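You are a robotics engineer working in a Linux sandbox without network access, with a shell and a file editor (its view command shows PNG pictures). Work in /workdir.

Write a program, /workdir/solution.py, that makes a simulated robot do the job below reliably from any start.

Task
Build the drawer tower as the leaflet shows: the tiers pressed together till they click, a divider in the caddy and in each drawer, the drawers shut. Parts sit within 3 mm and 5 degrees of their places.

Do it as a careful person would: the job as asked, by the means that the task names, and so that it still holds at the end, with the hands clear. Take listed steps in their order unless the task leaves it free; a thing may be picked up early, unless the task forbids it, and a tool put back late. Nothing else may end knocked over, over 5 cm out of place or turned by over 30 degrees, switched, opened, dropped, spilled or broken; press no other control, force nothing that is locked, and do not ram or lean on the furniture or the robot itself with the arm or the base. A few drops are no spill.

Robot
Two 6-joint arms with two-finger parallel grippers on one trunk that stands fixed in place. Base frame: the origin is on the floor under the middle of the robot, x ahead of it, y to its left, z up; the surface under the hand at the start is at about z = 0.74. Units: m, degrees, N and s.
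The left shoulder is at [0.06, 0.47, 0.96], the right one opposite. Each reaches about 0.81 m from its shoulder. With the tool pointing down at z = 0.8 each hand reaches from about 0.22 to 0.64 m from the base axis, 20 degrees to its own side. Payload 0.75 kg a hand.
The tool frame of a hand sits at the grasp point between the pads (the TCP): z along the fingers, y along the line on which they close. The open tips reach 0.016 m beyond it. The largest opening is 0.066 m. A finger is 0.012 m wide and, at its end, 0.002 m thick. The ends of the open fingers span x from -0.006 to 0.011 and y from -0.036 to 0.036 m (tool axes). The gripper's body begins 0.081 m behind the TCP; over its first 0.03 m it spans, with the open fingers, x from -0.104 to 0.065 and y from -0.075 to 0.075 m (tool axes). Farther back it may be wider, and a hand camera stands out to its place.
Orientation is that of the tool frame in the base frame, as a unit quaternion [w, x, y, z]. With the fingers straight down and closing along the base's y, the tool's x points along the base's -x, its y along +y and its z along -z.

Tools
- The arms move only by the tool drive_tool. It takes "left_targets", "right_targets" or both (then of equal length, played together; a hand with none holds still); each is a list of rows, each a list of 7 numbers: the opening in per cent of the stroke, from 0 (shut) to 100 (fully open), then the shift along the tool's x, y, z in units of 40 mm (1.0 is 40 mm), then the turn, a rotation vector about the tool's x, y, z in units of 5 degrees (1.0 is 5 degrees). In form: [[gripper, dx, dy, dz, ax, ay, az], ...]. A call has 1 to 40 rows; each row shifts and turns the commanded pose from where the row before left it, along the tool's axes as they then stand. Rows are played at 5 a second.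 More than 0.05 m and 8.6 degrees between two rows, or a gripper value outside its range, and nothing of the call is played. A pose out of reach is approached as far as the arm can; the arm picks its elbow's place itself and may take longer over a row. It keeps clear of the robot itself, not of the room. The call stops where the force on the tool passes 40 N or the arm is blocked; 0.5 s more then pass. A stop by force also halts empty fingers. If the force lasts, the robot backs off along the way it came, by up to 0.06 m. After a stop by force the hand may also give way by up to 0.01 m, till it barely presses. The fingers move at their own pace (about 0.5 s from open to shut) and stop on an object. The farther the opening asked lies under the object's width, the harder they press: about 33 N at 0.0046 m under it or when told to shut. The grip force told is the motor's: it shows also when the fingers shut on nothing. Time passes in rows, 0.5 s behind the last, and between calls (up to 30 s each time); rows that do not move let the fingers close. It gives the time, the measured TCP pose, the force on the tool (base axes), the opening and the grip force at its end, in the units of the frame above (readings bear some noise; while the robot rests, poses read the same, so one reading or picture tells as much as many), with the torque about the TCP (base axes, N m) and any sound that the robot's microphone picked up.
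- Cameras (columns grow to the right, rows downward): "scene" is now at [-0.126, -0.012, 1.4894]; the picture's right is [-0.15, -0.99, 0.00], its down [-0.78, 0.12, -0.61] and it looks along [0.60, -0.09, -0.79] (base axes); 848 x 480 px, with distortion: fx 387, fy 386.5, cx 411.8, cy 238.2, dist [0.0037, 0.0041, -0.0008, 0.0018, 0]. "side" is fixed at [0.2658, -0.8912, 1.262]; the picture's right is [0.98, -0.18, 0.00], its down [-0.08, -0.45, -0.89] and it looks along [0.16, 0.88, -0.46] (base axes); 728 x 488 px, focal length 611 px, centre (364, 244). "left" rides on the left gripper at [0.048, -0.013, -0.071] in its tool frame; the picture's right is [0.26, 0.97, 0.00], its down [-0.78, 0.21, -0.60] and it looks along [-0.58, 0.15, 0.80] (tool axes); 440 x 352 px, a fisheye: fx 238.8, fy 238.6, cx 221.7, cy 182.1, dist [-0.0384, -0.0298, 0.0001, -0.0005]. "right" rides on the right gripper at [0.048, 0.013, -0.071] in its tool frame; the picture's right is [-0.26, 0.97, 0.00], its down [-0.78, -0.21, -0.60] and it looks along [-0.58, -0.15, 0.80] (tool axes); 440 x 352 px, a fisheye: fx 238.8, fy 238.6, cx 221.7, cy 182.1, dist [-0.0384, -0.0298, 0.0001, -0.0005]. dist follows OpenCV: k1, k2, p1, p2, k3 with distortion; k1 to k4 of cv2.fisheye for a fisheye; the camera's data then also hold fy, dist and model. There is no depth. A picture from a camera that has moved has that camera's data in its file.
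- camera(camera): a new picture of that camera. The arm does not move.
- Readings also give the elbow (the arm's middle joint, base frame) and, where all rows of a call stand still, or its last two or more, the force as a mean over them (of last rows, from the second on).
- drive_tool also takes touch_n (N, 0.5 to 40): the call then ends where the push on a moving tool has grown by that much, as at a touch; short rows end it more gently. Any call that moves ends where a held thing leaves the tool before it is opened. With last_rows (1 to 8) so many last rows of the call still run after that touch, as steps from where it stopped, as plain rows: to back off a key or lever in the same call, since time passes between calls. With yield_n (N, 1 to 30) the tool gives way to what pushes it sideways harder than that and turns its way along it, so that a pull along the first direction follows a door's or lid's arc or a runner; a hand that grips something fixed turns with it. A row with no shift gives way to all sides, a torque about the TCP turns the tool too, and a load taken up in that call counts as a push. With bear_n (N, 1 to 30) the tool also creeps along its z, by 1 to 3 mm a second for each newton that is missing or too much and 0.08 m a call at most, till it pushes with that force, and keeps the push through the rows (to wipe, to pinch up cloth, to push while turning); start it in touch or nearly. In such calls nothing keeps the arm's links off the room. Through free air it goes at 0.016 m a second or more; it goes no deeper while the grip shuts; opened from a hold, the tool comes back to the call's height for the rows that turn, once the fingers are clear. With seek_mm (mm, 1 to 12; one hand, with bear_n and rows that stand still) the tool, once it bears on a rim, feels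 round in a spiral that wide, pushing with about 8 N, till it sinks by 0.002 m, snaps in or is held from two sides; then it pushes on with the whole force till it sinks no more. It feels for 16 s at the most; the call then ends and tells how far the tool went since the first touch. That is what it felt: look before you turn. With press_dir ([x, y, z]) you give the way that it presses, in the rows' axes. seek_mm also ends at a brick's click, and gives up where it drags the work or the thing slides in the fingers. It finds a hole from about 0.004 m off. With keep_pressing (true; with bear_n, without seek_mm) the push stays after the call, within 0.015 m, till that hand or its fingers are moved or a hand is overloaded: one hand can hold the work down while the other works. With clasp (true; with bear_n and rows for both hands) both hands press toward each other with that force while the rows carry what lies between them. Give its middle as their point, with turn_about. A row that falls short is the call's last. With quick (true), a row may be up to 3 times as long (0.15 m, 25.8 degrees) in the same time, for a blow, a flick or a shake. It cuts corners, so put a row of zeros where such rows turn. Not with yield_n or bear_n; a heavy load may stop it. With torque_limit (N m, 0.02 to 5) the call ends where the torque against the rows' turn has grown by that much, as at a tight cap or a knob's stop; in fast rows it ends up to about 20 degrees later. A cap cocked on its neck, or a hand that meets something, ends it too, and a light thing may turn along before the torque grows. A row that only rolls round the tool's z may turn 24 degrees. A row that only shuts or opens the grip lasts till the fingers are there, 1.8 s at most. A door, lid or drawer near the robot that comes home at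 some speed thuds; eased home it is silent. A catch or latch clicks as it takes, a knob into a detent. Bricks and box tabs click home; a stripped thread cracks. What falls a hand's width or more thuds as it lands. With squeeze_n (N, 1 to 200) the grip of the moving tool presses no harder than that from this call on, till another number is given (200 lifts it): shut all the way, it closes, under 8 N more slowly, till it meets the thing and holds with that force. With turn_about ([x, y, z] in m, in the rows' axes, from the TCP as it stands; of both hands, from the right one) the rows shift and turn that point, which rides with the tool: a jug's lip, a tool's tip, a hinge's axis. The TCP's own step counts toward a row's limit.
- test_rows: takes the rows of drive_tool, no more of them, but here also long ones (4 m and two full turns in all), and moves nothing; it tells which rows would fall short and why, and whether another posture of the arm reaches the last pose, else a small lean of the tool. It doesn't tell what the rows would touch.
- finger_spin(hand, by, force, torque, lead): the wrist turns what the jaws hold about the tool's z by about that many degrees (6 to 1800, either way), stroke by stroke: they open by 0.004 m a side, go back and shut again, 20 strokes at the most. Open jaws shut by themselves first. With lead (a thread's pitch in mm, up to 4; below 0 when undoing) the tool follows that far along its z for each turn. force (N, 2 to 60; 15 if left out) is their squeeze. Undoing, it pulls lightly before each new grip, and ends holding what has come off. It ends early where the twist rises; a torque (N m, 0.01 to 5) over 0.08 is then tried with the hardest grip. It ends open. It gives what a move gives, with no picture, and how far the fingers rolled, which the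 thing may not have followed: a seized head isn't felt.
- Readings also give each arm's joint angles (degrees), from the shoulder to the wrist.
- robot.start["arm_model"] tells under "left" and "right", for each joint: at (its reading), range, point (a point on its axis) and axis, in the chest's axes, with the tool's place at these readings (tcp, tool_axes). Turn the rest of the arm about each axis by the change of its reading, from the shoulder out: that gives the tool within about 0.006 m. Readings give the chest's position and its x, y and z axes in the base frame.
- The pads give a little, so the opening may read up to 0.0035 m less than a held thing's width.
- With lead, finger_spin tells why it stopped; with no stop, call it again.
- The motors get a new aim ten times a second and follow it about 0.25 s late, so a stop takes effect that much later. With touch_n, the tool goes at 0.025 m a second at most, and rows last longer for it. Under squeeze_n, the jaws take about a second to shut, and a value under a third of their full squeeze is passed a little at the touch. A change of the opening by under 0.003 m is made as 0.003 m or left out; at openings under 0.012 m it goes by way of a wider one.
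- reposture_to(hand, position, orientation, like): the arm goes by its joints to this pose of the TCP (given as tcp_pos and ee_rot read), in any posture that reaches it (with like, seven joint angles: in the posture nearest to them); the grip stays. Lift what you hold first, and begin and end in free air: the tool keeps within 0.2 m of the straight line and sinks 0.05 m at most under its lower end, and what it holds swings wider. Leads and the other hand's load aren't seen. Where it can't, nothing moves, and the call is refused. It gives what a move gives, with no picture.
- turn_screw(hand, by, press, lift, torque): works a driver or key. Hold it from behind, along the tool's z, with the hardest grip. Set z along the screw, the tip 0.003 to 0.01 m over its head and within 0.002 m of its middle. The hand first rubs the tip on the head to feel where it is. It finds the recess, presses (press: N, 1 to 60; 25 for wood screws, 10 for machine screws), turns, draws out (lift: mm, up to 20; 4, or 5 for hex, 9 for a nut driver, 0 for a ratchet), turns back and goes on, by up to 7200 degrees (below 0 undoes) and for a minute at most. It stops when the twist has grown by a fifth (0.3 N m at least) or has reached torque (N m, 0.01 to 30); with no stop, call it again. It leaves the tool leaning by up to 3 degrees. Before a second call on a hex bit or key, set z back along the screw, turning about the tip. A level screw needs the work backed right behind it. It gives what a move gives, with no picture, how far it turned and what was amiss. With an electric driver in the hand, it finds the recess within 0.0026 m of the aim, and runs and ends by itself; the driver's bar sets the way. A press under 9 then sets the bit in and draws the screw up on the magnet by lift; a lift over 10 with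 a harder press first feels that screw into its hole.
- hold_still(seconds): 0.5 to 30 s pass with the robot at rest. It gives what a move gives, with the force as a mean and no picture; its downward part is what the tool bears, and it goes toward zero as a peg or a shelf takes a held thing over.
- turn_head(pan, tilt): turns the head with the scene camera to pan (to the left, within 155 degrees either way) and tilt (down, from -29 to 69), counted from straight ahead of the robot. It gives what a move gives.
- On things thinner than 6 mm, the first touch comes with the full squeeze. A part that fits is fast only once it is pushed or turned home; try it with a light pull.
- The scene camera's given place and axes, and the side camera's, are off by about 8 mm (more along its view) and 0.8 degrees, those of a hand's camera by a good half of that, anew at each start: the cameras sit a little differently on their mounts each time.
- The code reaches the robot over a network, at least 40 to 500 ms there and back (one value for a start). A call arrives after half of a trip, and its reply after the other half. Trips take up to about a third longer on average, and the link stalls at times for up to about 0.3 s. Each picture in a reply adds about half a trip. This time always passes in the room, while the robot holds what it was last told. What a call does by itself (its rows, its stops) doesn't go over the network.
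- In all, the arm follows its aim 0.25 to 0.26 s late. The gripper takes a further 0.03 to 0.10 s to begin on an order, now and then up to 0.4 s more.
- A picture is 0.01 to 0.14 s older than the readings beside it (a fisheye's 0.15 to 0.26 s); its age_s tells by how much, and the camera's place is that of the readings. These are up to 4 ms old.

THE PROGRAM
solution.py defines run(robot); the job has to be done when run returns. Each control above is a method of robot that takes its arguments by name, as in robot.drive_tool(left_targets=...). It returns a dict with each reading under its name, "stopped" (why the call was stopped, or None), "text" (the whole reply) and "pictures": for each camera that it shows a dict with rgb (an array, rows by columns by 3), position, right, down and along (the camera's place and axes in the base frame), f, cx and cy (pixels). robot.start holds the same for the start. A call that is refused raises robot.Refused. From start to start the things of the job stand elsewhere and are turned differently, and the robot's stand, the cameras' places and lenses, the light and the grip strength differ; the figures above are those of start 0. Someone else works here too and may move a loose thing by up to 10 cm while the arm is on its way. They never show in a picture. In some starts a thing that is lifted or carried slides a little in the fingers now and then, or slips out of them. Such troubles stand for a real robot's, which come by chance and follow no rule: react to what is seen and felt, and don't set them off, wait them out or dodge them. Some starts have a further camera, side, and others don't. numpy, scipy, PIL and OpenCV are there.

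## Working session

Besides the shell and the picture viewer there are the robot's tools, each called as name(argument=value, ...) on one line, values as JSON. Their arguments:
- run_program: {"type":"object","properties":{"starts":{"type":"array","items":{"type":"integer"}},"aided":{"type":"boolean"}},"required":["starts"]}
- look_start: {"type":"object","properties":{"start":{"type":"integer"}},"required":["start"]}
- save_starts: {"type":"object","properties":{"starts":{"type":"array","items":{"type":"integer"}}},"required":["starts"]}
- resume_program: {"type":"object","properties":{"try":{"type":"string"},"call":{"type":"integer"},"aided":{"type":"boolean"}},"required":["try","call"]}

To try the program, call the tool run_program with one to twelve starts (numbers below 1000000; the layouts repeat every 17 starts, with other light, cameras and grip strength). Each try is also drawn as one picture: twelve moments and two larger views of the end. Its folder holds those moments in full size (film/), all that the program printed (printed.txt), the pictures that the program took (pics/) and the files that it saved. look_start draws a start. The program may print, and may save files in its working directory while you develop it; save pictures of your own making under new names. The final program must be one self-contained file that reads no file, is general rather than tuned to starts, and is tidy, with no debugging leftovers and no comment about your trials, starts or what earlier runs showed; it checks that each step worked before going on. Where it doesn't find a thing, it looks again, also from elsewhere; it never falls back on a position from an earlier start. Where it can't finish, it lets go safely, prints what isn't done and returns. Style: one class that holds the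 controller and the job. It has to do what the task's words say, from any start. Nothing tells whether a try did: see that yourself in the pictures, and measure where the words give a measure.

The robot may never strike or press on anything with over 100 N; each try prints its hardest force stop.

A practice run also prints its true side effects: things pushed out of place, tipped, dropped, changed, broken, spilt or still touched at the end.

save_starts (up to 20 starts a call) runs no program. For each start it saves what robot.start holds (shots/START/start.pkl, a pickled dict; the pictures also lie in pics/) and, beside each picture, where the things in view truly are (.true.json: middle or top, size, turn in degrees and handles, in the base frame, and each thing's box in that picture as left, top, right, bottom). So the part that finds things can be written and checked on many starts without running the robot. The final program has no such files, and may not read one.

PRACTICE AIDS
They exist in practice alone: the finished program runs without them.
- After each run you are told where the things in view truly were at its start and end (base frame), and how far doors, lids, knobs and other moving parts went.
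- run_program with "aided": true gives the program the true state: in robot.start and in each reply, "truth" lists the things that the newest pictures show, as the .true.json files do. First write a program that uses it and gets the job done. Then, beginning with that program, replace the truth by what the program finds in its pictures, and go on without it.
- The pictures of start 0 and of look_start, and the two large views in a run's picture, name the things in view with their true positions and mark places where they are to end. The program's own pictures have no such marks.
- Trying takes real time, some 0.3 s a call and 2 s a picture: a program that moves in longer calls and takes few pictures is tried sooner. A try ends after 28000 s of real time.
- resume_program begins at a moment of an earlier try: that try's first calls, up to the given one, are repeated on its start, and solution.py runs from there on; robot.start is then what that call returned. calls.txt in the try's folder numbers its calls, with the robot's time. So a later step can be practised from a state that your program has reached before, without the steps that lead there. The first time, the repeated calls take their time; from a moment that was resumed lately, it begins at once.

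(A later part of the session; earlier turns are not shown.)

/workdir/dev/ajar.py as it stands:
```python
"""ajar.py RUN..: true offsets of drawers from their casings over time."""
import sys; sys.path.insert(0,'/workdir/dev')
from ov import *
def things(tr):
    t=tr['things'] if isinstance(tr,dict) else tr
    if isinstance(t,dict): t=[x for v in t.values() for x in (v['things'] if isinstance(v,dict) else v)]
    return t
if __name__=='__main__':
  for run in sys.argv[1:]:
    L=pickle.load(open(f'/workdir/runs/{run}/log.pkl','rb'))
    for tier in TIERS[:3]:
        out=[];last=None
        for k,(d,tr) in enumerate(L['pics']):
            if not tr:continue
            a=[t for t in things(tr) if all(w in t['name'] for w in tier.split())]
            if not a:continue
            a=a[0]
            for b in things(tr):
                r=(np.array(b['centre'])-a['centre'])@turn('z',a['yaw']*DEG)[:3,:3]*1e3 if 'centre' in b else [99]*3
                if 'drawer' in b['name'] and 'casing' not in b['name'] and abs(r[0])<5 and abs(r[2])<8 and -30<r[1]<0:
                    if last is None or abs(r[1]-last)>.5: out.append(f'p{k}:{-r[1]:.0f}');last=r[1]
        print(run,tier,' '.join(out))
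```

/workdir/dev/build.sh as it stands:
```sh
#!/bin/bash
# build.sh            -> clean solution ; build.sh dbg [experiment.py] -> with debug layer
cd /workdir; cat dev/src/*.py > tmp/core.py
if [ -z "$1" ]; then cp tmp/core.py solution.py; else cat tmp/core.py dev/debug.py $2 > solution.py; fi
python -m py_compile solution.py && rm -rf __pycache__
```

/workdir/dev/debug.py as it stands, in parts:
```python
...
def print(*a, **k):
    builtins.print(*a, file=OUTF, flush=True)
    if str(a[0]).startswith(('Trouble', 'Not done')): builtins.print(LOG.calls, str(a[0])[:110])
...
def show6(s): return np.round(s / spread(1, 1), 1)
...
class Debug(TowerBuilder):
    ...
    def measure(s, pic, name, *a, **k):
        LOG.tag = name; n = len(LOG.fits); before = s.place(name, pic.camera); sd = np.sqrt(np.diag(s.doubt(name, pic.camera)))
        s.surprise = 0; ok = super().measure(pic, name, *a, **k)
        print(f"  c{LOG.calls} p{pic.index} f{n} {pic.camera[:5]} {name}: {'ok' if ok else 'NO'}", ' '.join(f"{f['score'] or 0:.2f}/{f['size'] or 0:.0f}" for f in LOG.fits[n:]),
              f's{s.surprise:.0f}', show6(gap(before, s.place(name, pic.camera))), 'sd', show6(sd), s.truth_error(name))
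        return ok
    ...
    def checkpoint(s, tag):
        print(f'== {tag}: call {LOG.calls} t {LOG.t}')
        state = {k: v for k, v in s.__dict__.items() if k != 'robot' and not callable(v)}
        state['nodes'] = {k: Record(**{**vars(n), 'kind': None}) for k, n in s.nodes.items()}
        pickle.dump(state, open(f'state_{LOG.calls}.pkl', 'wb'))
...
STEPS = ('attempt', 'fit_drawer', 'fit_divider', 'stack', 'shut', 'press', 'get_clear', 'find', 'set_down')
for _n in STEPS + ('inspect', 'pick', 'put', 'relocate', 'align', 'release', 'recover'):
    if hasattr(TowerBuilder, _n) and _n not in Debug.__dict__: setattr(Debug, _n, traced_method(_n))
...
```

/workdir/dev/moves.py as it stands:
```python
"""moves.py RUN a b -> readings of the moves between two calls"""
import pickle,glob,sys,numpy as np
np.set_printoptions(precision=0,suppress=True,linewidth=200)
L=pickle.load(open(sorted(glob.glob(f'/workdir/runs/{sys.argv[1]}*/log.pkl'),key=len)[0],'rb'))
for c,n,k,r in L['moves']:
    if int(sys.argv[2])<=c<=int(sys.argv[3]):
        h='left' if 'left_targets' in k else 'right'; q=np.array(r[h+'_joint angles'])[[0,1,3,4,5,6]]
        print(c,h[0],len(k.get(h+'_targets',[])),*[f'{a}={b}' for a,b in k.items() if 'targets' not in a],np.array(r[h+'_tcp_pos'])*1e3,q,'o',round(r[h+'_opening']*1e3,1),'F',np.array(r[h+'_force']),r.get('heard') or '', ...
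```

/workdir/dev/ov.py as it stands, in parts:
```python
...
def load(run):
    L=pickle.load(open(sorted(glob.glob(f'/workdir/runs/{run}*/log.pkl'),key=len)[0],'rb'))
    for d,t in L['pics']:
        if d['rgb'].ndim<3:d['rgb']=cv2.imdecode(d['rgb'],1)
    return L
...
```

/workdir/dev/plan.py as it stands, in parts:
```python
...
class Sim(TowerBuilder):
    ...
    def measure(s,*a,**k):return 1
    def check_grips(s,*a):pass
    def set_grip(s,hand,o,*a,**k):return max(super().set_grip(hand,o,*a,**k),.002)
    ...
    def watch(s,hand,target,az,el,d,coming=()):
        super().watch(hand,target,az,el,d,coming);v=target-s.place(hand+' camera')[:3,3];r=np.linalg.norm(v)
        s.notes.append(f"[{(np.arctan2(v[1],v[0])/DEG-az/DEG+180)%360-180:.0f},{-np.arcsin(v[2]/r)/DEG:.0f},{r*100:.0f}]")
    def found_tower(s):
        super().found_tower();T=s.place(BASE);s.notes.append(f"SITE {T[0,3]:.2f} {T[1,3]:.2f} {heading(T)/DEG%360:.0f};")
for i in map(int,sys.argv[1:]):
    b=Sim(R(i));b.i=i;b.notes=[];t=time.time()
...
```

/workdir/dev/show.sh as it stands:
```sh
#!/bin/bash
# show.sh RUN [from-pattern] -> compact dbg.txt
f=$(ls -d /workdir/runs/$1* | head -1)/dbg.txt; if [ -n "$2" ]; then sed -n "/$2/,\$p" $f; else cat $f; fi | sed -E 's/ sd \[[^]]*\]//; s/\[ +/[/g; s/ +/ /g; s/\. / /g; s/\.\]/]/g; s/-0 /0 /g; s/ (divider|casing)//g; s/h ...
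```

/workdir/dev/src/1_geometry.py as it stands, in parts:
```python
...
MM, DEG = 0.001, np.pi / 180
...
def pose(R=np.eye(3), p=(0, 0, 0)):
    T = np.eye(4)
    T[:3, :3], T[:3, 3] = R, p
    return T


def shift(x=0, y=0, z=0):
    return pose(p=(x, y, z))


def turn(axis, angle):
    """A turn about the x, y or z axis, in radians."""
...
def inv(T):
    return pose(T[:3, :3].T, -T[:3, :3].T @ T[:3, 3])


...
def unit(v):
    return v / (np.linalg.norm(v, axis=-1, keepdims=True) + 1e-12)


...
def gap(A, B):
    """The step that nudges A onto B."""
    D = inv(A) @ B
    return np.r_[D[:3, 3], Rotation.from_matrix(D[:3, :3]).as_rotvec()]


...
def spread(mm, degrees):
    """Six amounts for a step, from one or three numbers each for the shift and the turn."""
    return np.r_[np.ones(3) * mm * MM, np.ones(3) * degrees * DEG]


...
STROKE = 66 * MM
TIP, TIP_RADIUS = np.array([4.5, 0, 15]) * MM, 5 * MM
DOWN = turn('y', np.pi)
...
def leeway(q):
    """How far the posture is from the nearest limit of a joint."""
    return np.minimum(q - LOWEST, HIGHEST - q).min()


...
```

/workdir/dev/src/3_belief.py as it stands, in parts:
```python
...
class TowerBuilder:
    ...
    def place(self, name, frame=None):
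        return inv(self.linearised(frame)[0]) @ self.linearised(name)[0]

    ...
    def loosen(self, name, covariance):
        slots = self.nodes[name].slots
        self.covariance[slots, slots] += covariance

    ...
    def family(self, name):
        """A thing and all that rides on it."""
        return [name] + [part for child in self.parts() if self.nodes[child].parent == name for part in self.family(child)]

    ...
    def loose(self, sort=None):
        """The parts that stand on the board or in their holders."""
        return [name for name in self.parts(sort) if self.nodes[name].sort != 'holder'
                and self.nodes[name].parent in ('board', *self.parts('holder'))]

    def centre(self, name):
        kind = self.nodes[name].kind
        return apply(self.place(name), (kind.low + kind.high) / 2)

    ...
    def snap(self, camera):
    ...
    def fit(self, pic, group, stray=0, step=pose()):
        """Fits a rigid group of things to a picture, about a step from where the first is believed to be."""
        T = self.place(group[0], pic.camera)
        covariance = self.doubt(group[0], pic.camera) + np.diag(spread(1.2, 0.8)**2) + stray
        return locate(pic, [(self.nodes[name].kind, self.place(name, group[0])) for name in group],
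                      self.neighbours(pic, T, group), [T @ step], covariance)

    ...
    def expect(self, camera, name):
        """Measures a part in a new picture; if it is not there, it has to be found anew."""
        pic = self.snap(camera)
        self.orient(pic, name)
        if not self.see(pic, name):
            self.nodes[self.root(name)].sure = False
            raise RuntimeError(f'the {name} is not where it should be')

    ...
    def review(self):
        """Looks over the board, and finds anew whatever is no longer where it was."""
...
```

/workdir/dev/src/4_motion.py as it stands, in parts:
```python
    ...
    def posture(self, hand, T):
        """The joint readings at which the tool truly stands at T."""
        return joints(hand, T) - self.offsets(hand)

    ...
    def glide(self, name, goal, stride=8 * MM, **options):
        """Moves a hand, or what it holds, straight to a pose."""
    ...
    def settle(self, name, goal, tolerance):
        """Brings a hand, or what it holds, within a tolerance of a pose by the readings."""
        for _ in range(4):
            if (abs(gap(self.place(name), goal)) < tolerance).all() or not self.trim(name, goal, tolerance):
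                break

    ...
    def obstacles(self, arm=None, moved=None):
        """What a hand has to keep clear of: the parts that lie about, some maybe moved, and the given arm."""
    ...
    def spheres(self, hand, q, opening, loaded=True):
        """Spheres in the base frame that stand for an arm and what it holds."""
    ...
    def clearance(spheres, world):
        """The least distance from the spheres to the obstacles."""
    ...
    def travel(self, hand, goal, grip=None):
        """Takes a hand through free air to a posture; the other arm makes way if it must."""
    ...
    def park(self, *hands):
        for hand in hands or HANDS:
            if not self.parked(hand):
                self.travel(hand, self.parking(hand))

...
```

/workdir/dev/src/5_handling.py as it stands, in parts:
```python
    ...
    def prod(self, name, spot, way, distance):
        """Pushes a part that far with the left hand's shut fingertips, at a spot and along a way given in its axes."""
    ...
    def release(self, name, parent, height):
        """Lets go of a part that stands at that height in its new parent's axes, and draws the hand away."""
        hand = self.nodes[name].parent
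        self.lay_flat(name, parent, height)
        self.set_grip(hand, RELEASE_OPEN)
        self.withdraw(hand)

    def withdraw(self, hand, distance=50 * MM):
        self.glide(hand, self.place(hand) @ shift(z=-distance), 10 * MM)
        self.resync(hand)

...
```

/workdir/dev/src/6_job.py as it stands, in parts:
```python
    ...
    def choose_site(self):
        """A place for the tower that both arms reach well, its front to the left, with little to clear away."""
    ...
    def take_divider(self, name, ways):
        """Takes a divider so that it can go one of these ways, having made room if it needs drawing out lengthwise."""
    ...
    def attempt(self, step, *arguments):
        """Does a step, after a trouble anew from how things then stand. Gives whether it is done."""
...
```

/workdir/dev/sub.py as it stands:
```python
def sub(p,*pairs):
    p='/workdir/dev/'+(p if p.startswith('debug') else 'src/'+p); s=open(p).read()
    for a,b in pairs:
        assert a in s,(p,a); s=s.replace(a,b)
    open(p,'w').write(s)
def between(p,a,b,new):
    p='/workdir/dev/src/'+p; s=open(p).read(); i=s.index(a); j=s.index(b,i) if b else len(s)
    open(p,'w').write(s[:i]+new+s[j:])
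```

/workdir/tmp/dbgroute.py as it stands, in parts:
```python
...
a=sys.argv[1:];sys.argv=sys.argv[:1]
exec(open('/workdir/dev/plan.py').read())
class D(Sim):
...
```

```bash
cd /workdir; python - <<'E'
p='dev/plan.py';s=open(p).read()
s=s.replace("    def check_grips","    def fit(s,*a,**k):return None\n    def withdraw(s,hand,d=.05):\n        if d==.04:s.notes.append(f'PROD{np.arccos(-s.place(hand)[2,2])/DEG:.0f}q{s.arms[hand].q[2]/DEG:.0f},{s.arms[hand].q[3]/DEG:.0f},{s.arms[hand].q[4]/DEG:.0f}')\n        super().withdraw(hand,d)\n    def check_grips")
s=s.replace("        s.notes.append(f\"[{(np","        if '-w' in sys.argv:s.notes.append(f\"[{(np").replace("map(int,sys.argv[1:])","[int(a) for a in sys.argv[1:] if a[0]!='-']")
open(p,'w').write(s)
E
cd tmp/p && (python ../../dev/plan.py 0 1 2 3 4 5 6 7 8 > ../p1.txt 2>&1 & python ../../dev/plan.py 9 10 11 12 13 14 15 16 > ../p2.txt 2>&1; wait; cat ../p1.txt ../p2.txt | uniq | cut -c1-330)
```

```text
0 whi:r0 SITE 0.35 0.00 170; dra:l0 pur:l0 pin:r0 dra:l0 pur:l20 tea:r0 dra:l0 PROD24q53,-5,47 pur:l20c7 cad:r0 yel:r20 PROD0q84,-0,68 PROD24q89,-28,61 PROD32q80,-33,69 done 13 troubles 0 21s
1 tea:r0 whi:r0 SITE 0.38 0.00 180; dra:l0 pur:l10 pin:r0 dra:l0 pur:l20 tea:r0 dra:l0 dra:l0 PROD32q55,-20,40 pur:l10c14 cad:r0 yel:r20 PROD0q81,-0,69 PROD24q91,-29,56 PROD32q83,-36,64 done 13 troubles 0 25s
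2 dra:r20 whi:r0 SITE 0.38 -0.01 170; dra:r20 dra:l0 pur:l10 pin:r0 dra:l0 PROD24q51,-13,50 pur:l20c7 tea:r0 dra:l0 PROD40q55,-16,28 pur:l20c20 cad:r0 yel:r20 PROD0q73,-0,72 PROD24q79,-27,65 PROD32q68,-32,74 done 13 troubles 0 30s
3 tea:r0 whi:l10 SITE 0.36 -0.00 180; dra:l0 pur:l0 pin:r0 dra:l0 pur:l0 tea:r0 dra:l0 pur:l10 cad:r0 yel:r20 PROD0q84,-0,68 PROD24q93,-29,54 PROD32q86,-37,62 done 13 troubles 0 26s
4 tea:r10 whi:l20 SITE 0.42 -0.00 180; dra:l0 pur:l10 pin:r0 dra:l0 pur:l20 tea:r10 dra:l0 PROD32q55,-19,39 pur:l20c13 cad:r10 yel:r30 PROD0q70,-0,74 PROD24q79,-27,62 PROD32q69,-34,71 done 13 troubles 0 21s
5 tea:r0 whi:l10 SITE 0.36 -0.02 180; dra:l0 pur:l10 pin:r0 dra:l0 pur:l10 tea:r0 dra:l0 pur:l20 cad:r20 yel:r20 PROD0q80,-0,69 PROD24q90,-29,55 PROD32q83,-37,62 done 13 troubles 0 27s
6 tea:r0 whi:l10 SITE 0.38 -0.00 180; dra:l0 pur:l10 pin:r0 dra:l0 pur:l10 tea:r0 dra:l0 pur:l20 cad:r0 yel:r20 PROD0q81,-0,69 PROD24q90,-29,56 PROD32q82,-36,64 done 13 troubles 0 24s
7 dra:l0 whi:l10 SITE 0.36 0.03 180; dra:l0 pur:l0 pin:r0 dra:l0 pur:l0 tea:r0 dra:l0 pur:l10 cad:r10 yel:r30 PROD0q91,-0,65 PROD24q99,-30,53 PROD32q92,-37,60 done 13 troubles 0 25s
8 tea:r0 whi:l10 SITE 0.41 -0.00 180; dra:l0 pur:l10 pin:r10 dra:l0 pur:l10 tea:r0 dra:l10 pur:l20 cad:r10 yel:r30 PROD0q74,-0,72 PROD24q83,-28,60 PROD32q74,-34,68 done 13 troubles 0 22s
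9 whi:l10 SITE 0.41 0.01 180; dra:l0 pur:l10 pin:r0 dra:l0 pur:l10 tea:r10 dra:l0 pur:l30 cad:r10 yel:r30 PROD0q78,-0,70 PROD24q86,-28,60 PROD32q77,-34,68 done 13 troubles 0 18s
10 dra:l0 tea:r0 whi:l20 SITE 0.41 -0.00 180; dra:l0 pur:l10 pin:r0 dra:l0 pur:l10 tea:r0 dra:l10 pur:l20c7 cad:r20 yel:r30 PROD0q74,-0,72 PROD24q83,-28,60 PROD32q74,-34,68 done 13 troubles 0 31s
Trouble: there is no way to push the purple divider 3.
Not done: the divider in the teal casing, the caddy on the teal casing, the divider in the caddy, shutting the drawers.
11 tea:r0 whi:r10 SITE 0.41 -0.02 180; dra:l0 pur:l20 pin:r0 dra:l10 dra:l0 PROD32q52,-21,42 pur:l20c13 tea:r0 dra:l0 done 9 troubles 7 22s
12 dra:l20 whi:l20 SITE 0.42 -0.00 180; dra:r0 dra:l10 pur:l20 pin:r0 dra:l0 pur:l20c7 tea:r10 dra:l0 PROD40q57,-12,26 pur:l20c20 cad:r10 yel:r30 PROD0q71,-0,73 PROD24q79,-27,62 PROD32q70,-34,70 done 13 troubles 0 26s
13 whi:l10 SITE 0.36 -0.00 180; dra:l0 pur:l0 pin:r0 dra:l0 pur:l10 tea:r0 dra:l0 pur:l20c7 cad:r0 yel:r20 PROD0q84,-0,68 PROD24q93,-30,55 PROD32q86,-37,62 done 13 troubles 0 25s
14 dra:r10 tea:r0 whi:r0 SITE 0.35 0.00 180; dra:r0 dra:l10 pur:l0 pin:r0 dra:l0 pur:l10 tea:r0 dra:l0 pur:l20c7 cad:r0 yel:r20 PROD0q87,-0,66 PROD24q97,-30,53 PROD32q90,-38,60 done 13 troubles 0 31s
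15 tea:r0 whi:l10 SITE 0.38 -0.02 180; dra:l0 pur:l10 pin:r0 dra:l0 pur:l20 tea:r0 dra:l0 PROD24q52,-7,47 pur:l20c13 cad:r0 yel:r20 PROD0q77,-0,71 PROD24q87,-29,57 PROD32q79,-36,64 done 13 troubles 0 26s
16 whi:l0 SITE 0.30 0.01 180; dra:l0 pur:l0 pin:r0 dra:l0 pur:l0 tea:r0 dra:l0 pur:l0 cad:r0 yel:r10 PROD0q98,-0,62 PROD24q108,-32,47 PROD32q102,-41,53 done 13 troubles 0 26s
```

```bash
cd /workdir; cat > tmp/ed.py <<'E'
import sys; sys.path.insert(0,'/workdir/dev')
from sub import *
between('5_handling.py',"    def prod(self","    def release(self",'''    def prod(self, name, spot, way, distance):
        """Pushes a part that far with the left hand's shut fingertips, at a spot and along a way given in its axes."""
        hand, here, run_up = 'left', self.place(name), 15 * MM
        pushed = here @ pose(p=way * distance) @ inv(here)
        before, after = self.obstacles(), self.obstacles(moved={part: pushed @ self.place(part) for part in self.family(name)})

        def tool(progress, up=0):
            return self.place(name) @ pose(axes, spot + way * progress) @ pose(p=-TIP) @ shift(z=TIP_RADIUS - up)

        def free(T, opening, world):
            q = self.posture(hand, T)
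            return leeway(q) > 0 and self.clearance(self.spheres(hand, q, opening), world) > 4 * MM

        for lean, azimuth, roll in itertools.product(range(0, 70, 5), range(0, 360, 10), range(0, 360, 90)):
            z = -(turn('z', azimuth * DEG) @ turn('y', lean * DEG))[:3, 2]
            x = unit(np.cross(way, z))
            axes = np.c_[x, np.cross(z, x), z] @ turn('z', roll * DEG)[:3, :3]
            if free(tool(-run_up - 4 * MM), 0, before) and free(tool(distance - run_up), 0, after) \\
                    and free(tool(-run_up, 35 * MM), STROKE, before):
                break
        else:
            raise RuntimeError(f'there is no way to push the {name}')
        self.travel(hand, self.posture(hand, tool(-run_up, 35 * MM)), STROKE)
        if 'divider' in name:
            self.expect(hand, name)
        self.set_grip(hand, 0)
        self.glide(hand, tool(-run_up))
        for progress in np.linspace(-run_up, distance - TIP_RADIUS, int(distance / (15 * MM)) + 3):
            self.settle(hand, tool(progress), spread(1.5, 4))
        self.glide(hand, tool(distance - run_up))
        self.withdraw(hand, 35 * MM)
        self.nodes[name].T = self.nodes[name].T @ pose(p=way * distance)
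        self.loosen(name, np.diag(spread(0.5 + 3 * abs(way), [0.5, 0.1, 1.5])**2))

''')
E
python tmp/ed.py && sed -i 's/d==.04/abs(d-.035)<1e-6/' dev/plan.py && dev/build.sh dbg && cd tmp/p && (python ../../dev/plan.py 11 & python ../../dev/plan.py 12; wait) | uniq | cut -c1-330
```

```text
12 dra:l20 whi:l20 SITE 0.42 -0.00 180; dra:r0 dra:l10 pur:l20 pin:r0 dra:l0 pur:l20c7 tea:r10 dra:l0 PROD40q54,-26,31 pur:l20c20 cad:r10 yel:r30 PROD0q70,-0,73 PROD20q82,-23,57 PROD30q91,-41,43 done 13 troubles 0 26s
11 tea:r0 whi:r10 SITE 0.41 -0.02 180; dra:l0 pur:l20 pin:r0 dra:l10 dra:l0 PROD30q52,-16,43 pur:l20c13 tea:r0 dra:l0 PROD45q57,2,18 pur:l20c26 cad:r0 yel:r20 PROD0q70,-0,74 PROD20q83,-23,56 PROD30q91,-41,42 done 13 troubles 0 26s
```

```bash
cd /workdir; cat > tmp/exp.py <<'E'
def experiment(b):
    b.attempt(b.find_parts); b.done=1; b.review(); b.home=b.site=b.choose_site()
    name=max(b.loose('purple divider'),key=lambda n:b.centre(n)[0])
    b.checkpoint('take')
    b.take_divider(name,[[b.site@shift(0,0,z)@turn('z',f) for z in (.15,.12,.095)] for f in (0,np.pi)])
    b.measure(b.snap('left'),name); print('opening',b.arms['left'].opening, 'in hand',show6(gap(pose(),b.place('left',name)@pose(p=TIP)@DOWN)))
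    b.park(); b.measure(b.snap('left'),name); b.snap('scene'); builtins.print('OK',b.arms['left'].opening)
E
sed -i "s/('inspect', 'pick',/('prod', 'draw_out', 'finish', 'inspect', 'pick',/" dev/debug.py; dev/build.sh dbg tmp/exp.py
```

```text
(no output)
```

run_program(starts=[17,18,19,21,28,29,32,27,30], aided=true)

```text
start 17: the program ran to its end; ended at 196 s after 89 calls; force stops 0; side effects: tower divider2 is still touched; picture: runs/032_start17/film.png
truly, at the start (base frame, m): small cream drawer middle [0.388, 0.112, 0.773], turned 83.0 degrees; low purple divider middle [0.501, 0.124, 0.767], turned -102.0 degrees; small cream drawer middle [0.435, 0.315, 0.773], turned 81.0 degrees; low purple divider middle [0.548, 0.114, 0.767], turned -102.0 degrees; small cream drawer middle [0.578, 0.276, 0.773], turned 172.0 degrees; low purple divider middle [0.595, 0.104, 0.767], turned -102.0 degrees; tall yellow divider middle [0.486, -0.19, 0.776], turned -102.0 degrees; pink casing middle [0.319, -0.362, 0.778], turned -40.0 degrees; teal casing middle [0.36, -0.165, 0.778], turned 60.0 degrees; white brush caddy middle [0.483, -0.411, 0.786], turned -19.0 degrees; grey work board middle [0.43, -0.02, 0.752], turned -102.0 degrees; white casing middle [0.474, -0.029, 0.778], turned -102.0 degrees
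truly, at the end (base frame, m): small cream drawer middle [0.382, 0.114, 0.773], turned 84.0 degrees; low purple divider middle [0.494, 0.128, 0.767], turned -101.0 degrees; small cream drawer middle [0.426, 0.318, 0.773], turned 82.0 degrees; low purple divider middle [0.541, 0.118, 0.767], turned -101.0 degrees; small cream drawer middle [0.36, 0.224, 0.773], turned -106.0 degrees; low purple divider middle [0.318, 0.439, 1.061], turned -3.0 degrees; tall yellow divider middle [0.483, -0.186, 0.776], turned -101.0 degrees; pink casing middle [0.32, -0.361, 0.778], turned -39.0 degrees; teal casing middle [0.357, -0.164, 0.778], turned 61.0 degrees; white brush caddy middle [0.484, -0.407, 0.786], turned -18.0 degrees
OK 0.0019

start 18: the program ran to its end; ended at 178 s after 98 calls; force stops 0; side effects: tower divider2 is still touched; picture: runs/032_start18/film.png
truly, at the start (base frame, m): small cream drawer middle [0.367, 0.158, 0.773], turned 152.0 degrees; low purple divider middle [0.518, 0.12, 0.767], turned -100.0 degrees; small cream drawer middle [0.428, 0.347, 0.773], turned 65.0 degrees; low purple divider middle [0.565, 0.111, 0.767], turned -100.0 degrees; small cream drawer middle [0.593, 0.277, 0.773], turned 61.0 degrees; low purple divider middle [0.612, 0.103, 0.767], turned -100.0 degrees; tall yellow divider middle [0.512, -0.194, 0.776], turned -100.0 degrees; pink casing middle [0.318, -0.393, 0.776], turned -155.0 degrees; teal casing middle [0.338, -0.044, 0.778], turned -107.0 degrees; white brush caddy middle [0.513, -0.393, 0.786], turned 35.0 degrees; grey work board middle [0.451, -0.026, 0.752], turned -100.0 degrees; white casing middle [0.495, -0.034, 0.778], turned -100.0 degrees
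truly, at the end (base frame, m): small cream drawer middle [0.367, 0.158, 0.773], turned 152.0 degrees; low purple divider middle [0.517, 0.12, 0.767], turned -100.0 degrees; small cream drawer middle [0.427, 0.347, 0.773], turned 65.0 degrees; low purple divider middle [0.564, 0.112, 0.767], turned -100.0 degrees; small cream drawer middle [0.316, -0.171, 0.773], turned -15.0 degrees; low purple divider middle [0.337, 0.444, 1.065], turned 2.0 degrees; tall yellow divider middle [0.512, -0.194, 0.776], turned -100.0 degrees; pink casing middle [0.318, -0.393, 0.776], turned -155.0 degrees; teal casing middle [0.337, -0.044, 0.778], turned -107.0 degrees; white brush caddy middle [0.513, -0.393, 0.786], turned 35.0 degrees
OK 0.0018

start 19: the program ran to its end; ended at 162 s after 77 calls; force stops 0; side effects: none; picture: runs/032_start19/film.png
truly, at the start (base frame, m): small cream drawer middle [0.378, 0.095, 0.773], turned -124.0 degrees; low purple divider middle [0.536, 0.103, 0.767], turned -104.0 degrees; small cream drawer middle [0.465, 0.338, 0.773], turned 25.0 degrees; low purple divider middle [0.582, 0.092, 0.767], turned -104.0 degrees; small cream drawer middle [0.613, 0.228, 0.773], turned -102.0 degrees; low purple divider middle [0.629, 0.08, 0.767], turned -104.0 degrees; tall yellow divider middle [0.51, -0.21, 0.776], turned -104.0 degrees; pink casing middle [0.286, -0.363, 0.778], turned -122.0 degrees; teal casing middle [0.326, -0.151, 0.778], turned 170.0 degrees; white brush caddy middle [0.5, -0.425, 0.786], turned -144.0 degrees; grey work board middle [0.46, -0.038, 0.752], turned -104.0 degrees; white casing middle [0.504, -0.049, 0.778], turned -104.0 degrees
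truly, at the end (base frame, m): small cream drawer middle [0.378, 0.095, 0.773], turned -124.0 degrees; low purple divider middle [0.536, 0.103, 0.767], turned -104.0 degrees; small cream drawer middle [0.465, 0.338, 0.773], turned 25.0 degrees; low purple divider middle [0.582, 0.092, 0.767], turned -104.0 degrees; small cream drawer middle [0.443, 0.202, 0.773], turned -106.0 degrees; low purple divider middle [0.643, 0.139, 0.768], turned -104.0 degrees; tall yellow divider middle [0.51, -0.21, 0.776], turned -104.0 degrees; pink casing middle [0.286, -0.363, 0.778], turned -122.0 degrees; teal casing middle [0.326, -0.151, 0.778], turned 170.0 degrees; white brush caddy middle [0.5, -0.425, 0.786], turned -144.0 degrees; white casing middle [0.504, -0.049, 0.778], turned -104.0 degrees; grey work board middle [0.46, -0.038, 0.752], turned -104.0 degrees; towel middle [0.902, 0.318, 0.766], its own corners [[0.886, 0.226, 0.743], [0.961, 0.298, 0.743], [0.98, 0.414, 0.743], [0.832, 0.255, 0.773]], 20% lying open; drawer tower leaflet middle [0.831, -0.169, 0.873], turned -121.0 degrees
RuntimeError: the purple divider 3 is not where it should be

start 21: the program ran to its end; ended at 290 s after 115 calls; force stops 0; side effects: tower divider2 is still touched; picture: runs/032_start21/film.png
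truly, at the start (base frame, m): small cream drawer middle [0.431, 0.183, 0.773], turned -89.0 degrees; low purple divider middle [0.553, 0.169, 0.767], turned -92.0 degrees; small cream drawer middle [0.426, 0.362, 0.773], turned 139.0 degrees; low purple divider middle [0.601, 0.167, 0.767], turned -92.0 degrees; small cream drawer middle [0.591, 0.404, 0.77], turned -169.0 degrees; low purple divider middle [0.649, 0.165, 0.767], turned -92.0 degrees; tall yellow divider middle [0.59, -0.143, 0.776], turned -92.0 degrees; pink casing middle [0.383, -0.272, 0.778], turned -178.0 degrees; teal casing middle [0.405, -0.03, 0.778], turned -69.0 degrees; white brush caddy middle [0.582, -0.323, 0.786], turned -144.0 degrees; grey work board middle [0.507, 0.016, 0.752], turned -92.0 degrees; white casing middle [0.552, 0.014, 0.778], turned -92.0 degrees
truly, at the end (base frame, m): small cream drawer middle [0.434, 0.184, 0.773], turned -90.0 degrees; low purple divider middle [0.557, 0.169, 0.767], turned -93.0 degrees; small cream drawer middle [0.43, 0.363, 0.773], turned 138.0 degrees; low purple divider middle [0.605, 0.166, 0.767], turned -93.0 degrees; small cream drawer middle [0.388, -0.144, 0.773], turned 104.0 degrees; low purple divider middle [0.328, 0.44, 1.066], turned 0.0 degrees; tall yellow divider middle [0.592, -0.143, 0.776], turned -93.0 degrees; pink casing middle [0.384, -0.271, 0.778], turned -179.0 degrees; teal casing middle [0.407, -0.03, 0.778], turned -70.0 degrees; white brush caddy middle [0.582, -0.323, 0.786], turned -145.0 degrees
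OK 0.0018

start 28: the program ran to its end; ended at 112 s after 31 calls; force stops 0; side effects: none; picture: runs/032_start28/film.png
truly, at the start (base frame, m): small cream drawer middle [0.415, 0.148, 0.773], turned 171.0 degrees; low purple divider middle [0.564, 0.112, 0.767], turned -102.0 degrees; small cream drawer middle [0.484, 0.336, 0.773], turned -157.0 degrees; low purple divider middle [0.611, 0.102, 0.767], turned -102.0 degrees; small cream drawer middle [0.616, 0.248, 0.773], turned -14.0 degrees; low purple divider middle [0.658, 0.092, 0.767], turned -102.0 degrees; tall yellow divider middle [0.549, -0.202, 0.776], turned -102.0 degrees; pink casing middle [0.385, -0.339, 0.778], turned 107.0 degrees; teal casing middle [0.396, -0.095, 0.778], turned 159.0 degrees; white brush caddy middle [0.543, -0.416, 0.786], turned -103.0 degrees; grey work board middle [0.493, -0.032, 0.752], turned -102.0 degrees; white casing middle [0.537, -0.041, 0.778], turned -102.0 degrees
truly, at the end (base frame, m): small cream drawer middle [0.415, 0.148, 0.773], turned 171.0 degrees; low purple divider middle [0.564, 0.112, 0.767], turned -102.0 degrees; small cream drawer middle [0.484, 0.336, 0.773], turned -157.0 degrees; low purple divider middle [0.611, 0.102, 0.767], turned -102.0 degrees; small cream drawer middle [0.616, 0.248, 0.773], turned -14.0 degrees; low purple divider middle [0.658, 0.092, 0.767], turned -102.0 degrees; tall yellow divider middle [0.549, -0.202, 0.776], turned -102.0 degrees; pink casing middle [0.385, -0.339, 0.778], turned 107.0 degrees; teal casing middle [0.396, -0.095, 0.778], turned 159.0 degrees; white brush caddy middle [0.543, -0.416, 0.786], turned -103.0 degrees
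RuntimeError: there is no way to bring the drawer 3 to a free place

start 29: the program ran to its end; ended at 198 s after 100 calls; force stops 0; side effects: tower divider2 is still touched; picture: runs/032_start29/film.png
truly, at the start (base frame, m): small cream drawer middle [0.404, 0.088, 0.773], turned 56.0 degrees; low purple divider middle [0.558, 0.138, 0.767], turned -97.0 degrees; small cream drawer middle [0.439, 0.363, 0.773], turned -150.0 degrees; low purple divider middle [0.606, 0.132, 0.767], turned -97.0 degrees; small cream drawer middle [0.623, 0.354, 0.772], turned 149.0 degrees; low purple divider middle [0.654, 0.126, 0.767], turned -97.0 degrees; tall yellow divider middle [0.569, -0.176, 0.776], turned -97.0 degrees; pink casing middle [0.34, -0.379, 0.776], turned 20.0 degrees; teal casing middle [0.473, -0.217, 0.778], turned -178.0 degrees; white brush caddy middle [0.636, -0.334, 0.785], turned 106.0 degrees; grey work board middle [0.499, -0.011, 0.752], turned -97.0 degrees; white casing middle [0.544, -0.017, 0.778], turned -97.0 degrees
truly, at the end (base frame, m): small cream drawer middle [0.404, 0.088, 0.773], turned 56.0 degrees; low purple divider middle [0.558, 0.138, 0.767], turned -97.0 degrees; small cream drawer middle [0.439, 0.363, 0.773], turned -150.0 degrees; low purple divider middle [0.606, 0.132, 0.767], turned -97.0 degrees; small cream drawer middle [0.456, 0.219, 0.773], turned -106.0 degrees; low purple divider middle [0.349, 0.439, 1.063], turned -3.0 degrees; tall yellow divider middle [0.569, -0.176, 0.776], turned -97.0 degrees; pink casing middle [0.34, -0.379, 0.776], turned 20.0 degrees; teal casing middle [0.473, -0.217, 0.778], turned -178.0 degrees; white brush caddy middle [0.636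, -0.334, 0.785], turned 105.0 degrees
OK 0.0019

start 32: the program ran to its end; ended at 101 s after 35 calls; force stops 0; side effects: none; picture: runs/032_start32/film.png
truly, at the start (base frame, m): small cream drawer middle [0.367, 0.123, 0.773], turned -48.0 degrees; low purple divider middle [0.535, 0.169, 0.767], turned -100.0 degrees; small cream drawer middle [0.413, 0.334, 0.773], turned 75.0 degrees; low purple divider middle [0.582, 0.161, 0.767], turned -100.0 degrees; small cream drawer middle [0.585, 0.359, 0.773], turned 43.0 degrees; low purple divider middle [0.63, 0.153, 0.767], turned -100.0 degrees; tall yellow divider middle [0.531, -0.145, 0.776], turned -100.0 degrees; pink casing middle [0.333, -0.346, 0.775], turned -96.0 degrees; teal casing middle [0.355, -0.115, 0.778], turned 86.0 degrees; white brush caddy middle [0.6, -0.303, 0.784], turned 57.0 degrees; grey work board middle [0.469, 0.023, 0.752], turned -100.0 degrees; white casing middle [0.513, 0.015, 0.778], turned -100.0 degrees
truly, at the end (base frame, m): small cream drawer middle [0.367, 0.123, 0.773], turned -48.0 degrees; low purple divider middle [0.535, 0.169, 0.767], turned -100.0 degrees; small cream drawer middle [0.413, 0.334, 0.773], turned 75.0 degrees; low purple divider middle [0.582, 0.161, 0.767], turned -100.0 degrees; small cream drawer middle [0.585, 0.359, 0.773], turned 43.0 degrees; low purple divider middle [0.63, 0.153, 0.767], turned -100.0 degrees; tall yellow divider middle [0.531, -0.145, 0.776], turned -100.0 degrees; pink casing middle [0.333, -0.346, 0.775], turned -96.0 degrees; teal casing middle [0.355, -0.115, 0.778], turned 86.0 degrees; white brush caddy middle [0.6, -0.303, 0.784], turned 57.0 degrees
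RuntimeError: there is no way to bring the drawer 3 to a free place

start 27: the program ran to its end; ended at 276 s after 80 calls; force stops 1, the hardest at 40 N; side effects: tower divider2 is still touched; picture: runs/032_start27/film.png
truly, at the start (base frame, m): small cream drawer middle [0.392, 0.094, 0.773], turned -146.0 degrees; low purple divider middle [0.535, 0.18, 0.767], turned -90.0 degrees; small cream drawer middle [0.441, 0.34, 0.773], turned -45.0 degrees; low purple divider middle [0.583, 0.18, 0.767], turned -90.0 degrees; small cream drawer middle [0.601, 0.415, 0.769], turned 93.0 degrees; low purple divider middle [0.631, 0.18, 0.767], turned -90.0 degrees; tall yellow divider middle [0.585, -0.13, 0.776], turned -90.0 degrees; pink casing middle [0.402, -0.366, 0.775], turned -111.0 degrees; teal casing middle [0.394, -0.091, 0.778], turned 71.0 degrees; white brush caddy middle [0.603, -0.358, 0.785], turned 15.0 degrees; grey work board middle [0.495, 0.025, 0.752], turned -90.0 degrees; white casing middle [0.54, 0.025, 0.778], turned -90.0 degrees
truly, at the end (base frame, m): small cream drawer middle [0.386, 0.094, 0.773], turned -145.0 degrees; low purple divider middle [0.528, 0.182, 0.767], turned -89.0 degrees; small cream drawer middle [0.433, 0.34, 0.773], turned -44.0 degrees; low purple divider middle [0.576, 0.183, 0.767], turned -89.0 degrees; small cream drawer middle [0.594, 0.421, 0.769], turned 89.0 degrees; low purple divider middle [0.624, 0.183, 0.769], turned -89.0 degrees; tall yellow divider middle [0.582, -0.127, 0.776], turned -89.0 degrees; pink casing middle [0.402, -0.366, 0.775], turned -110.0 degrees; teal casing middle [0.391, -0.091, 0.778], turned 72.0 degrees; white brush caddy middle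 [0.603, -0.356, 0.784], turned 16.0 degrees; white casing middle [0.535, 0.027, 0.778], turned -89.0 degrees; grey work board middle [0.49, 0.027, 0.752], turned -89.0 degrees; drawer tower leaflet middle [0.893, 0.124, 0.873], turned -80.0 degrees; yellow t-shirt middle [0.881, -0.425, 0.778], its own corners (two of the hem, then the upper outer ends) [[0.963, -0.417, 0.745], [0.892, -0.429, 0.745], [0.837, -0.323, 0.745], [0.939, -0.499, 0.745]], the middle of its top edge [0.797, -0.401, 0.747], 20% lying open; white washing tub middle [0.885, -0.415, 0.775], turned 90.0 degrees; towel middle [0.84, 0.476, 0.766], its own corners [[0.846, 0.383, 0.743], [0.902, 0.471, 0.743], [0.893, 0.588, 0.743], [0.787, 0.398, 0.773]], 20% lying open
RuntimeError: the left arm stopped: stopped in row 3 (left hand): the force on the tool passed its limit at 40 N (the readings are from after the stop); the commanded pose is now the measured one

start 30: the program ran to its end; ended at 148 s after 48 calls; force stops 1, the hardest at 40 N; side effects: tower divider2 is still touched; picture: runs/032_start30/film.png
truly, at the start (base frame, m): small cream drawer middle [0.368, 0.151, 0.773], turned 58.0 degrees; low purple divider middle [0.5, 0.137, 0.767], turned -99.0 degrees; small cream drawer middle [0.393, 0.303, 0.773], turned 106.0 degrees; low purple divider middle [0.548, 0.13, 0.767], turned -99.0 degrees; small cream drawer middle [0.573, 0.29, 0.773], turned 37.0 degrees; low purple divider middle [0.595, 0.122, 0.767], turned -99.0 degrees; tall yellow divider middle [0.501, -0.177, 0.776], turned -99.0 degrees; pink casing middle [0.298, -0.359, 0.778], turned 86.0 degrees; teal casing middle [0.371, -0.197, 0.778], turned -23.0 degrees; white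 brush caddy middle [0.536, -0.397, 0.786], turned 22.0 degrees; grey work board middle [0.437, -0.01, 0.752], turned -99.0 degrees; white casing middle [0.481, -0.017, 0.778], turned -99.0 degrees
truly, at the end (base frame, m): small cream drawer middle [0.361, 0.152, 0.773], turned 58.0 degrees; low purple divider middle [0.494, 0.141, 0.767], turned -98.0 degrees; small cream drawer middle [0.384, 0.305, 0.773], turned 107.0 degrees; low purple divider middle [0.541, 0.134, 0.767], turned -98.0 degrees; small cream drawer middle [0.565, 0.295, 0.773], turned 37.0 degrees; low purple divider middle [0.588, 0.127, 0.768], turned -98.0 degrees; tall yellow divider middle [0.499, -0.173, 0.776], turned -98.0 degrees; pink casing middle [0.299, -0.359, 0.778], turned 87.0 degrees; teal casing middle [0.369, -0.195, 0.778], turned -22.0 degrees; white brush caddy middle [0.537, -0.393, 0.786], turned 23.0 degrees; white casing middle [0.477, -0.014, 0.778], turned -98.0 degrees; grey work board middle [0.432, -0.007, 0.752], turned -98.0 degrees; drawer tower leaflet middle [0.813, -0.09, 0.873], turned -113.0 degrees; towel middle [0.847, 0.382, 0.766], its own corners [[0.838, 0.29, 0.743], [0.907, 0.367, 0.743], [0.917, 0.485, 0.743], [0.783, 0.314, 0.773]], 20% lying open
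RuntimeError: the left arm stopped: stopped in row 2 (left hand): the force on the tool passed its limit at 40 N (the readings are from after the stop); the commanded pose is now the measured one
```

```bash
cd /workdir; python dev/moves.py 032_start30 41 48 | cut -c1-110; python dev/moves.py 032_start27 76 80 | cut -c1-110; W=150 dev/show.sh 032_start19 "prod" | head -4;  python dev/moves.py 032_start19 60 75 | cut -c1-110; for r in 17 21; do W=150 dev/show.sh 032_start$r "prod" | head -11; done
```

```text
41 l 1 [594. 121. 784.] [ 29.  64.  40.  16.  63. -79.] o 20.0 F [-6.  3.  4.]  
42 l 1 [591. 123. 779.] [ 29.  64.  40.  14.  64. -78.] o 20.0 F [-7.  4.  2.]  
43 l 1 [590. 123. 778.] [ 29.  64.  40.  14.  64. -78.] o 20.2 F [12. -6.  1.]  
44 l 1 [590. 122. 779.] [ 29.  64.  40.  14.  64. -78.] o 20.0 F [-16.   9.   0.]  
45 l 1 [591. 121. 783.] [ 29.  64.  39.  14.  64. -78.] o 20.0 F [-7.  4.  1.]  
46 l 1 squeeze_n=200 [591. 121. 783.] [ 29.  64.  39.  14.  64. -77.] o 2.3 F [-6.  3.  1.]  
47 l 7 [587. 124. 784.] [ 29.  64.  38.  14.  66. -76.] o 2.1 F [  5.  -2. -19.]  
48 l 5 [586. 125. 783.] [ 29.  64.  38.  14.  67. -76.] o 1.8 F [16. -7.  4.]  stopped in row 2 (left hand): 
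76 l 3 [626. 186. 787.] [ 22.  62.  42.  18.  62. -73.] o 20.2 F [-22.   9.   2.]  
77 l 1 [630. 179. 786.] [ 22.  64.  40.  18.  62. -73.] o 20.2 F [-22.   8.   3.]  
78 l 1 squeeze_n=200 [629. 175. 786.] [ 22.  64.  39.  18.  63. -72.] o 2.2 F [ 3. -0.  4.]  
79 l 7 [625. 177. 787.] [ 23.  64.  39.  17.  64. -72.] o 2.0 F [  2.  -1. -15.]  
80 l 5 [623. 178. 787.] [ 23.  64.  39.  17.  65. -71.] o 1.8 F [3. 0. 3.]  stopped in row 3 (left hand): 
- c52 prod ['purple 3']
 c54 p22 f78 left purple 3: ok 0.72/24 s1 [0.8 1.4 -0.4 0.2 -0.1 0.5] T [4.2 2.5 0.1] 1.0 0.1/0
- c73 pick ['purple 3']
 c75 p23 f79 left purple 3: ok 0.49/22 s0 [-1.1 -0.7 1.4 -0.2 0 -0.5] T [1.5 -8.3 -0.9] 0.5 0.0/0
60 l 1 [620.  46. 788.] [36. 65. 41.  8. 38. 14.] o 0.0 F [-17.  11.   3.]  
61 l 1 [620.  46. 788.] [36. 65. 41.  8. 38. 13.] o 0.0 F [-15.   9.   3.]  
62 l 1 [616.  48. 786.] [36. 65. 41.  9. 40. 12.] o 0.0 F [-0. -1.  2.]  
63 l 1 [619.  52. 787.] [35. 65. 41. 10. 40. 11.] o 0.0 F [ 2. -3.  4.]  
64 l 1 [620.  54. 786.] [35. 65. 40.  8. 41. 13.] o 0.0 F [-5.  1.  2.]  
65 l 1 [622.  56. 787.] [35. 65. 40.  6. 41. 14.] o 0.0 F [-3. -1.  4.]  
66 l 1 [625.  67. 788.] [34. 65. 39.  8. 44. 12.] o 0.0 F [-11.   5.   4.]  
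67 l 1 [627.  78. 786.] [33. 65. 39. 10. 45. 10.] o 0.0 F [-0. -4.  3.]  
68 l 1 [633.  99. 787.] [31. 65. 38. 11. 49.  8.] o 0.0 F [-16.   8.   4.]  
69 l 1 [636.  99. 788.] [30. 65. 38. 13. 48.  6.] o 0.0 F [-16.   8.   6.]  
70 l 1 [633.  94. 787.] [31. 66. 38. 12. 48.  7.] o 0.0 F [-10.   6.   4.]  
71 l 1 [629.  91. 786.] [31. 66. 38. 13. 49.  6.] o 0.0 F [-11.   6.   2.]  
72 l 4 [627.  84. 781.] [32. 60. 54. 15. 29.  4.] o 0.0 F [ 20. -13.  -7.]  
73 l 4 [612. 100. 811.] [32. 52. 64. 17. 27.  2.] o 0.0 F [ 17. -11.  -6.]  
74 l 17 [618. 160. 851.] [ 24.  50.  55.  20.  53. -91.] o 65.9 F [-17.   7.   1.]  
- c56 prod ['purple 3']
 c58 p24 f83 left purple 3: ok 0.53/13 s0 [1 0 -1 0 -0.1 0.4] T [2.8 6.5 -0.2] 0.6 0.1/0
- c74 pick ['purple 3']
 c76 p25 f84 left purple 3: ok 0.54/27 s2 [5.3 -0.8 -1.3 -0.1 -0.2 -1.2] T [1.7 4.4 -0.2] 0.3 0.2/0
 c78 p26 f85 left purple 3: ok 0.56/27 s0 [-0.1 0 -1 0.1 -0.1 0.1] T [1.8 4.1 -0.2] 0.4 0.1/0
 c86 p27 f86 left purple 3: NO 0.35/27 s0 [0 0 0 0 0 0] T [0.9 4.5 -2.4] 0.2 5.9/6
opening 0.0019 in hand [-0.6 0 19.3 31.5 0 177.2]
 c88 p28 f87 left purple 3: ok 0.79/28 s2 [0.5 -0.8 1.1 0 -0.7 -0.2] T [-2.3 3.6 -3.9] 1.0 4.5/4
== end: call 89 t 195.0
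cpu 24.613078437 pics 30
- c61 prod ['purple 3']
 c64 p26 f93 left purple 3: ok 0.79/49 s0 [-0.1 -0.4 0.6 -0.1 0 0.2] T [-3.8 5.3 0.3] 0.0 0.1/0
- c91 pick ['purple 3']
 c94 p27 f94 left purple 3: ok 0.49/35 s5 [-2.6 -6.4 3.8 0 0.2 -0.4] T [-8 -2.2 0.5] 0.2 0.9/0
 c96 p28 f95 left purple 3: ok 0.53/42 s6 [4.2 -6.1 1.3 -1.3 0 0.3] T [-6.8 -1 0.4] 0.1 0.3/0
- c101 draw_out ['purple 3', 'left']
 c111 p29 f96 left purple 3: ok 0.60/27 s1 [-7.6 -0.2 3.9 -0.2 1.2 0.2] T [-3.4 -1.3 -0.4] -0.2 13.1/13
 c112 p30 f97 left purple 3: ok 0.60/27 s0 [0 0 0 0 -0.1 0 ] T [-3.4 -1.2 -0.4] -0.2 13.1/13
opening 0.0018 in hand [5.4 0.1 16.7 31.1 -0.3 177.1]
 c114 p31 f98 left purple 3: ok 0.83/27 s0 [0.2 0 0.1 0 -0.1 0.1] T [-3.1 -0.3 -1.4] 0.1 4.5/5
== end: call 115 t 289.0
```

```bash
cd /workdir; python dev/moves.py 032_start21 66 110 | awk 'NR%2==1' | cut -c1-100; python - <<'E'
import sys; sys.path.insert(0,'/workdir/dev')
from ajar import *
L=pickle.load(open('/workdir/runs/032_start21/log.pkl','rb'))
for k in (25,26,27,28,29):print(k,[(t['centre'],t['tilt']) for t in things(L['pics'][k][1]) if 'purple' in t['name']])
E
python dev/ov.py 032_start21 93 94 95; cp tmp/ov.png tmp/ov1.png; python dev/ov.py 032_start19 78 79 80; python -c "
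import cv2,numpy as np;cv2.imwrite('/workdir/tmp/ov.png',np.vstack([cv2.imread('/workdir/tmp/ov1.png'),cv2.imread('/workdir/tmp/ov.png')]))"
```

```text
66 l 5 [638. 120. 784.] [  31.   66.   37.    2.   52. -154.] o 0.0 F [-21.  13.   2.]  
68 l 1 [637. 120. 784.] [  31.   66.   37.    2.   52. -154.] o 0.0 F [-18.  11.   2.]  
70 l 1 [639. 118. 787.] [  31.   66.   36.    2.   53. -154.] o 0.0 F [-21.  14.   2.]  
72 l 1 [638. 128. 786.] [  30.   66.   35.    1.   56. -154.] o 0.0 F [-9.  4.  2.]  
74 l 1 [638. 138. 785.] [  30.   66.   35.    1.   57. -155.] o 0.0 F [ 6. -5.  1.]  
76 l 1 [642. 144. 788.] [  29.   66.   34.    2.   58. -156.] o 0.0 F [ 1. -0.  2.]  
78 l 1 [630. 143. 778.] [  29.   66.   35.    4.   60. -158.] o 0.0 F [-5.  0. -0.]  
80 l 1 [637. 158. 783.] [  28.   66.   34.    3.   62. -158.] o 0.0 F [-15.   5.   1.]  
82 l 1 [637. 158. 783.] [  28.   66.   34.    3.   62. -158.] o 0.0 F [ 0. -4.  2.]  
84 l 1 [637. 169. 783.] [  27.   66.   33.    2.   64. -158.] o 0.0 F [-28.  10.   1.]  
86 l 1 [637. 175. 781.] [  26.   66.   34.    4.   64. -159.] o 0.0 F [ 16. -13.   6.]  
88 l 1 [638. 183. 781.] [  26.   66.   34.    2.   65. -159.] o 0.0 F [-0. -5.  9.]  
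90 l 4 [642. 182. 781.] [  25.   58.   53.    4.   44. -160.] o 0.0 F [ 8. -5.  0.]  
92 l 40 [636. 227. 881.] [ 20.  48.  51.  12.  62. -32.] o 33.9 F [-14.   4.  -0.]  
95 l 36 [644. 230. 820.] [ 17.  54.  52.  20.  56. -86.] o 65.1 F [-17.   5.   3.]  
98 l 3 [651. 228. 795.] [ 17.  58.  49.  19.  55. -86.] o 19.6 F [-19.   6.   3.]  
100 l 1 [655. 221. 790.] [ 17.  61.  46.  21.  56. -87.] o 19.6 F [-21.   6.   3.]  
102 l 2 [655. 222. 789.] [ 17.  60.  48.  22.  54. -87.] o 4.2 F [ 27. -10.  -7.]  
104 l 2 [653. 223. 789.] [ 17.  60.  48.  22.  55. -88.] o 4.2 F [ 23. -11.  -4.]  
106 l 2 [653. 226. 790.] [ 17.  60.  46.  21.  56. -88.] o 4.2 F [-18.   0.   3.]  
108 l 1 squeeze_n=200 [666. 266. 785.] [ 13.  60.  49.  22.  54. -89.] o 1.8 F [24. -6.  0.]  
110 l 5 [660. 268. 836.] [ 13.  54.  49.  20.  60. -86.] o 1.8 F [18. -5. -5.]  
25 [([0.553, 0.169, 0.767], 0), ([0.601, 0.167, 0.767], 0), ([0.649, 0.165, 0.767], 0)]
26 [([0.553, 0.169, 0.767], 0), ([0.601, 0.167, 0.767], 0), ([0.649, 0.165, 0.767], 0)]
27 [([0.558, 0.168, 0.767], 0), ([0.606, 0.166, 0.767], 0), ([0.657, 0.22, 0.767], 0)]
28 [([0.558, 0.168, 0.767], 0), ([0.606, 0.166, 0.767], 0), ([0.657, 0.22, 0.767], 0)]
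29 [([0.557, 0.169, 0.767], 0), ([0.605, 0.166, 0.767], 0), ([0.662, 0.261, 0.818], 13)]
```

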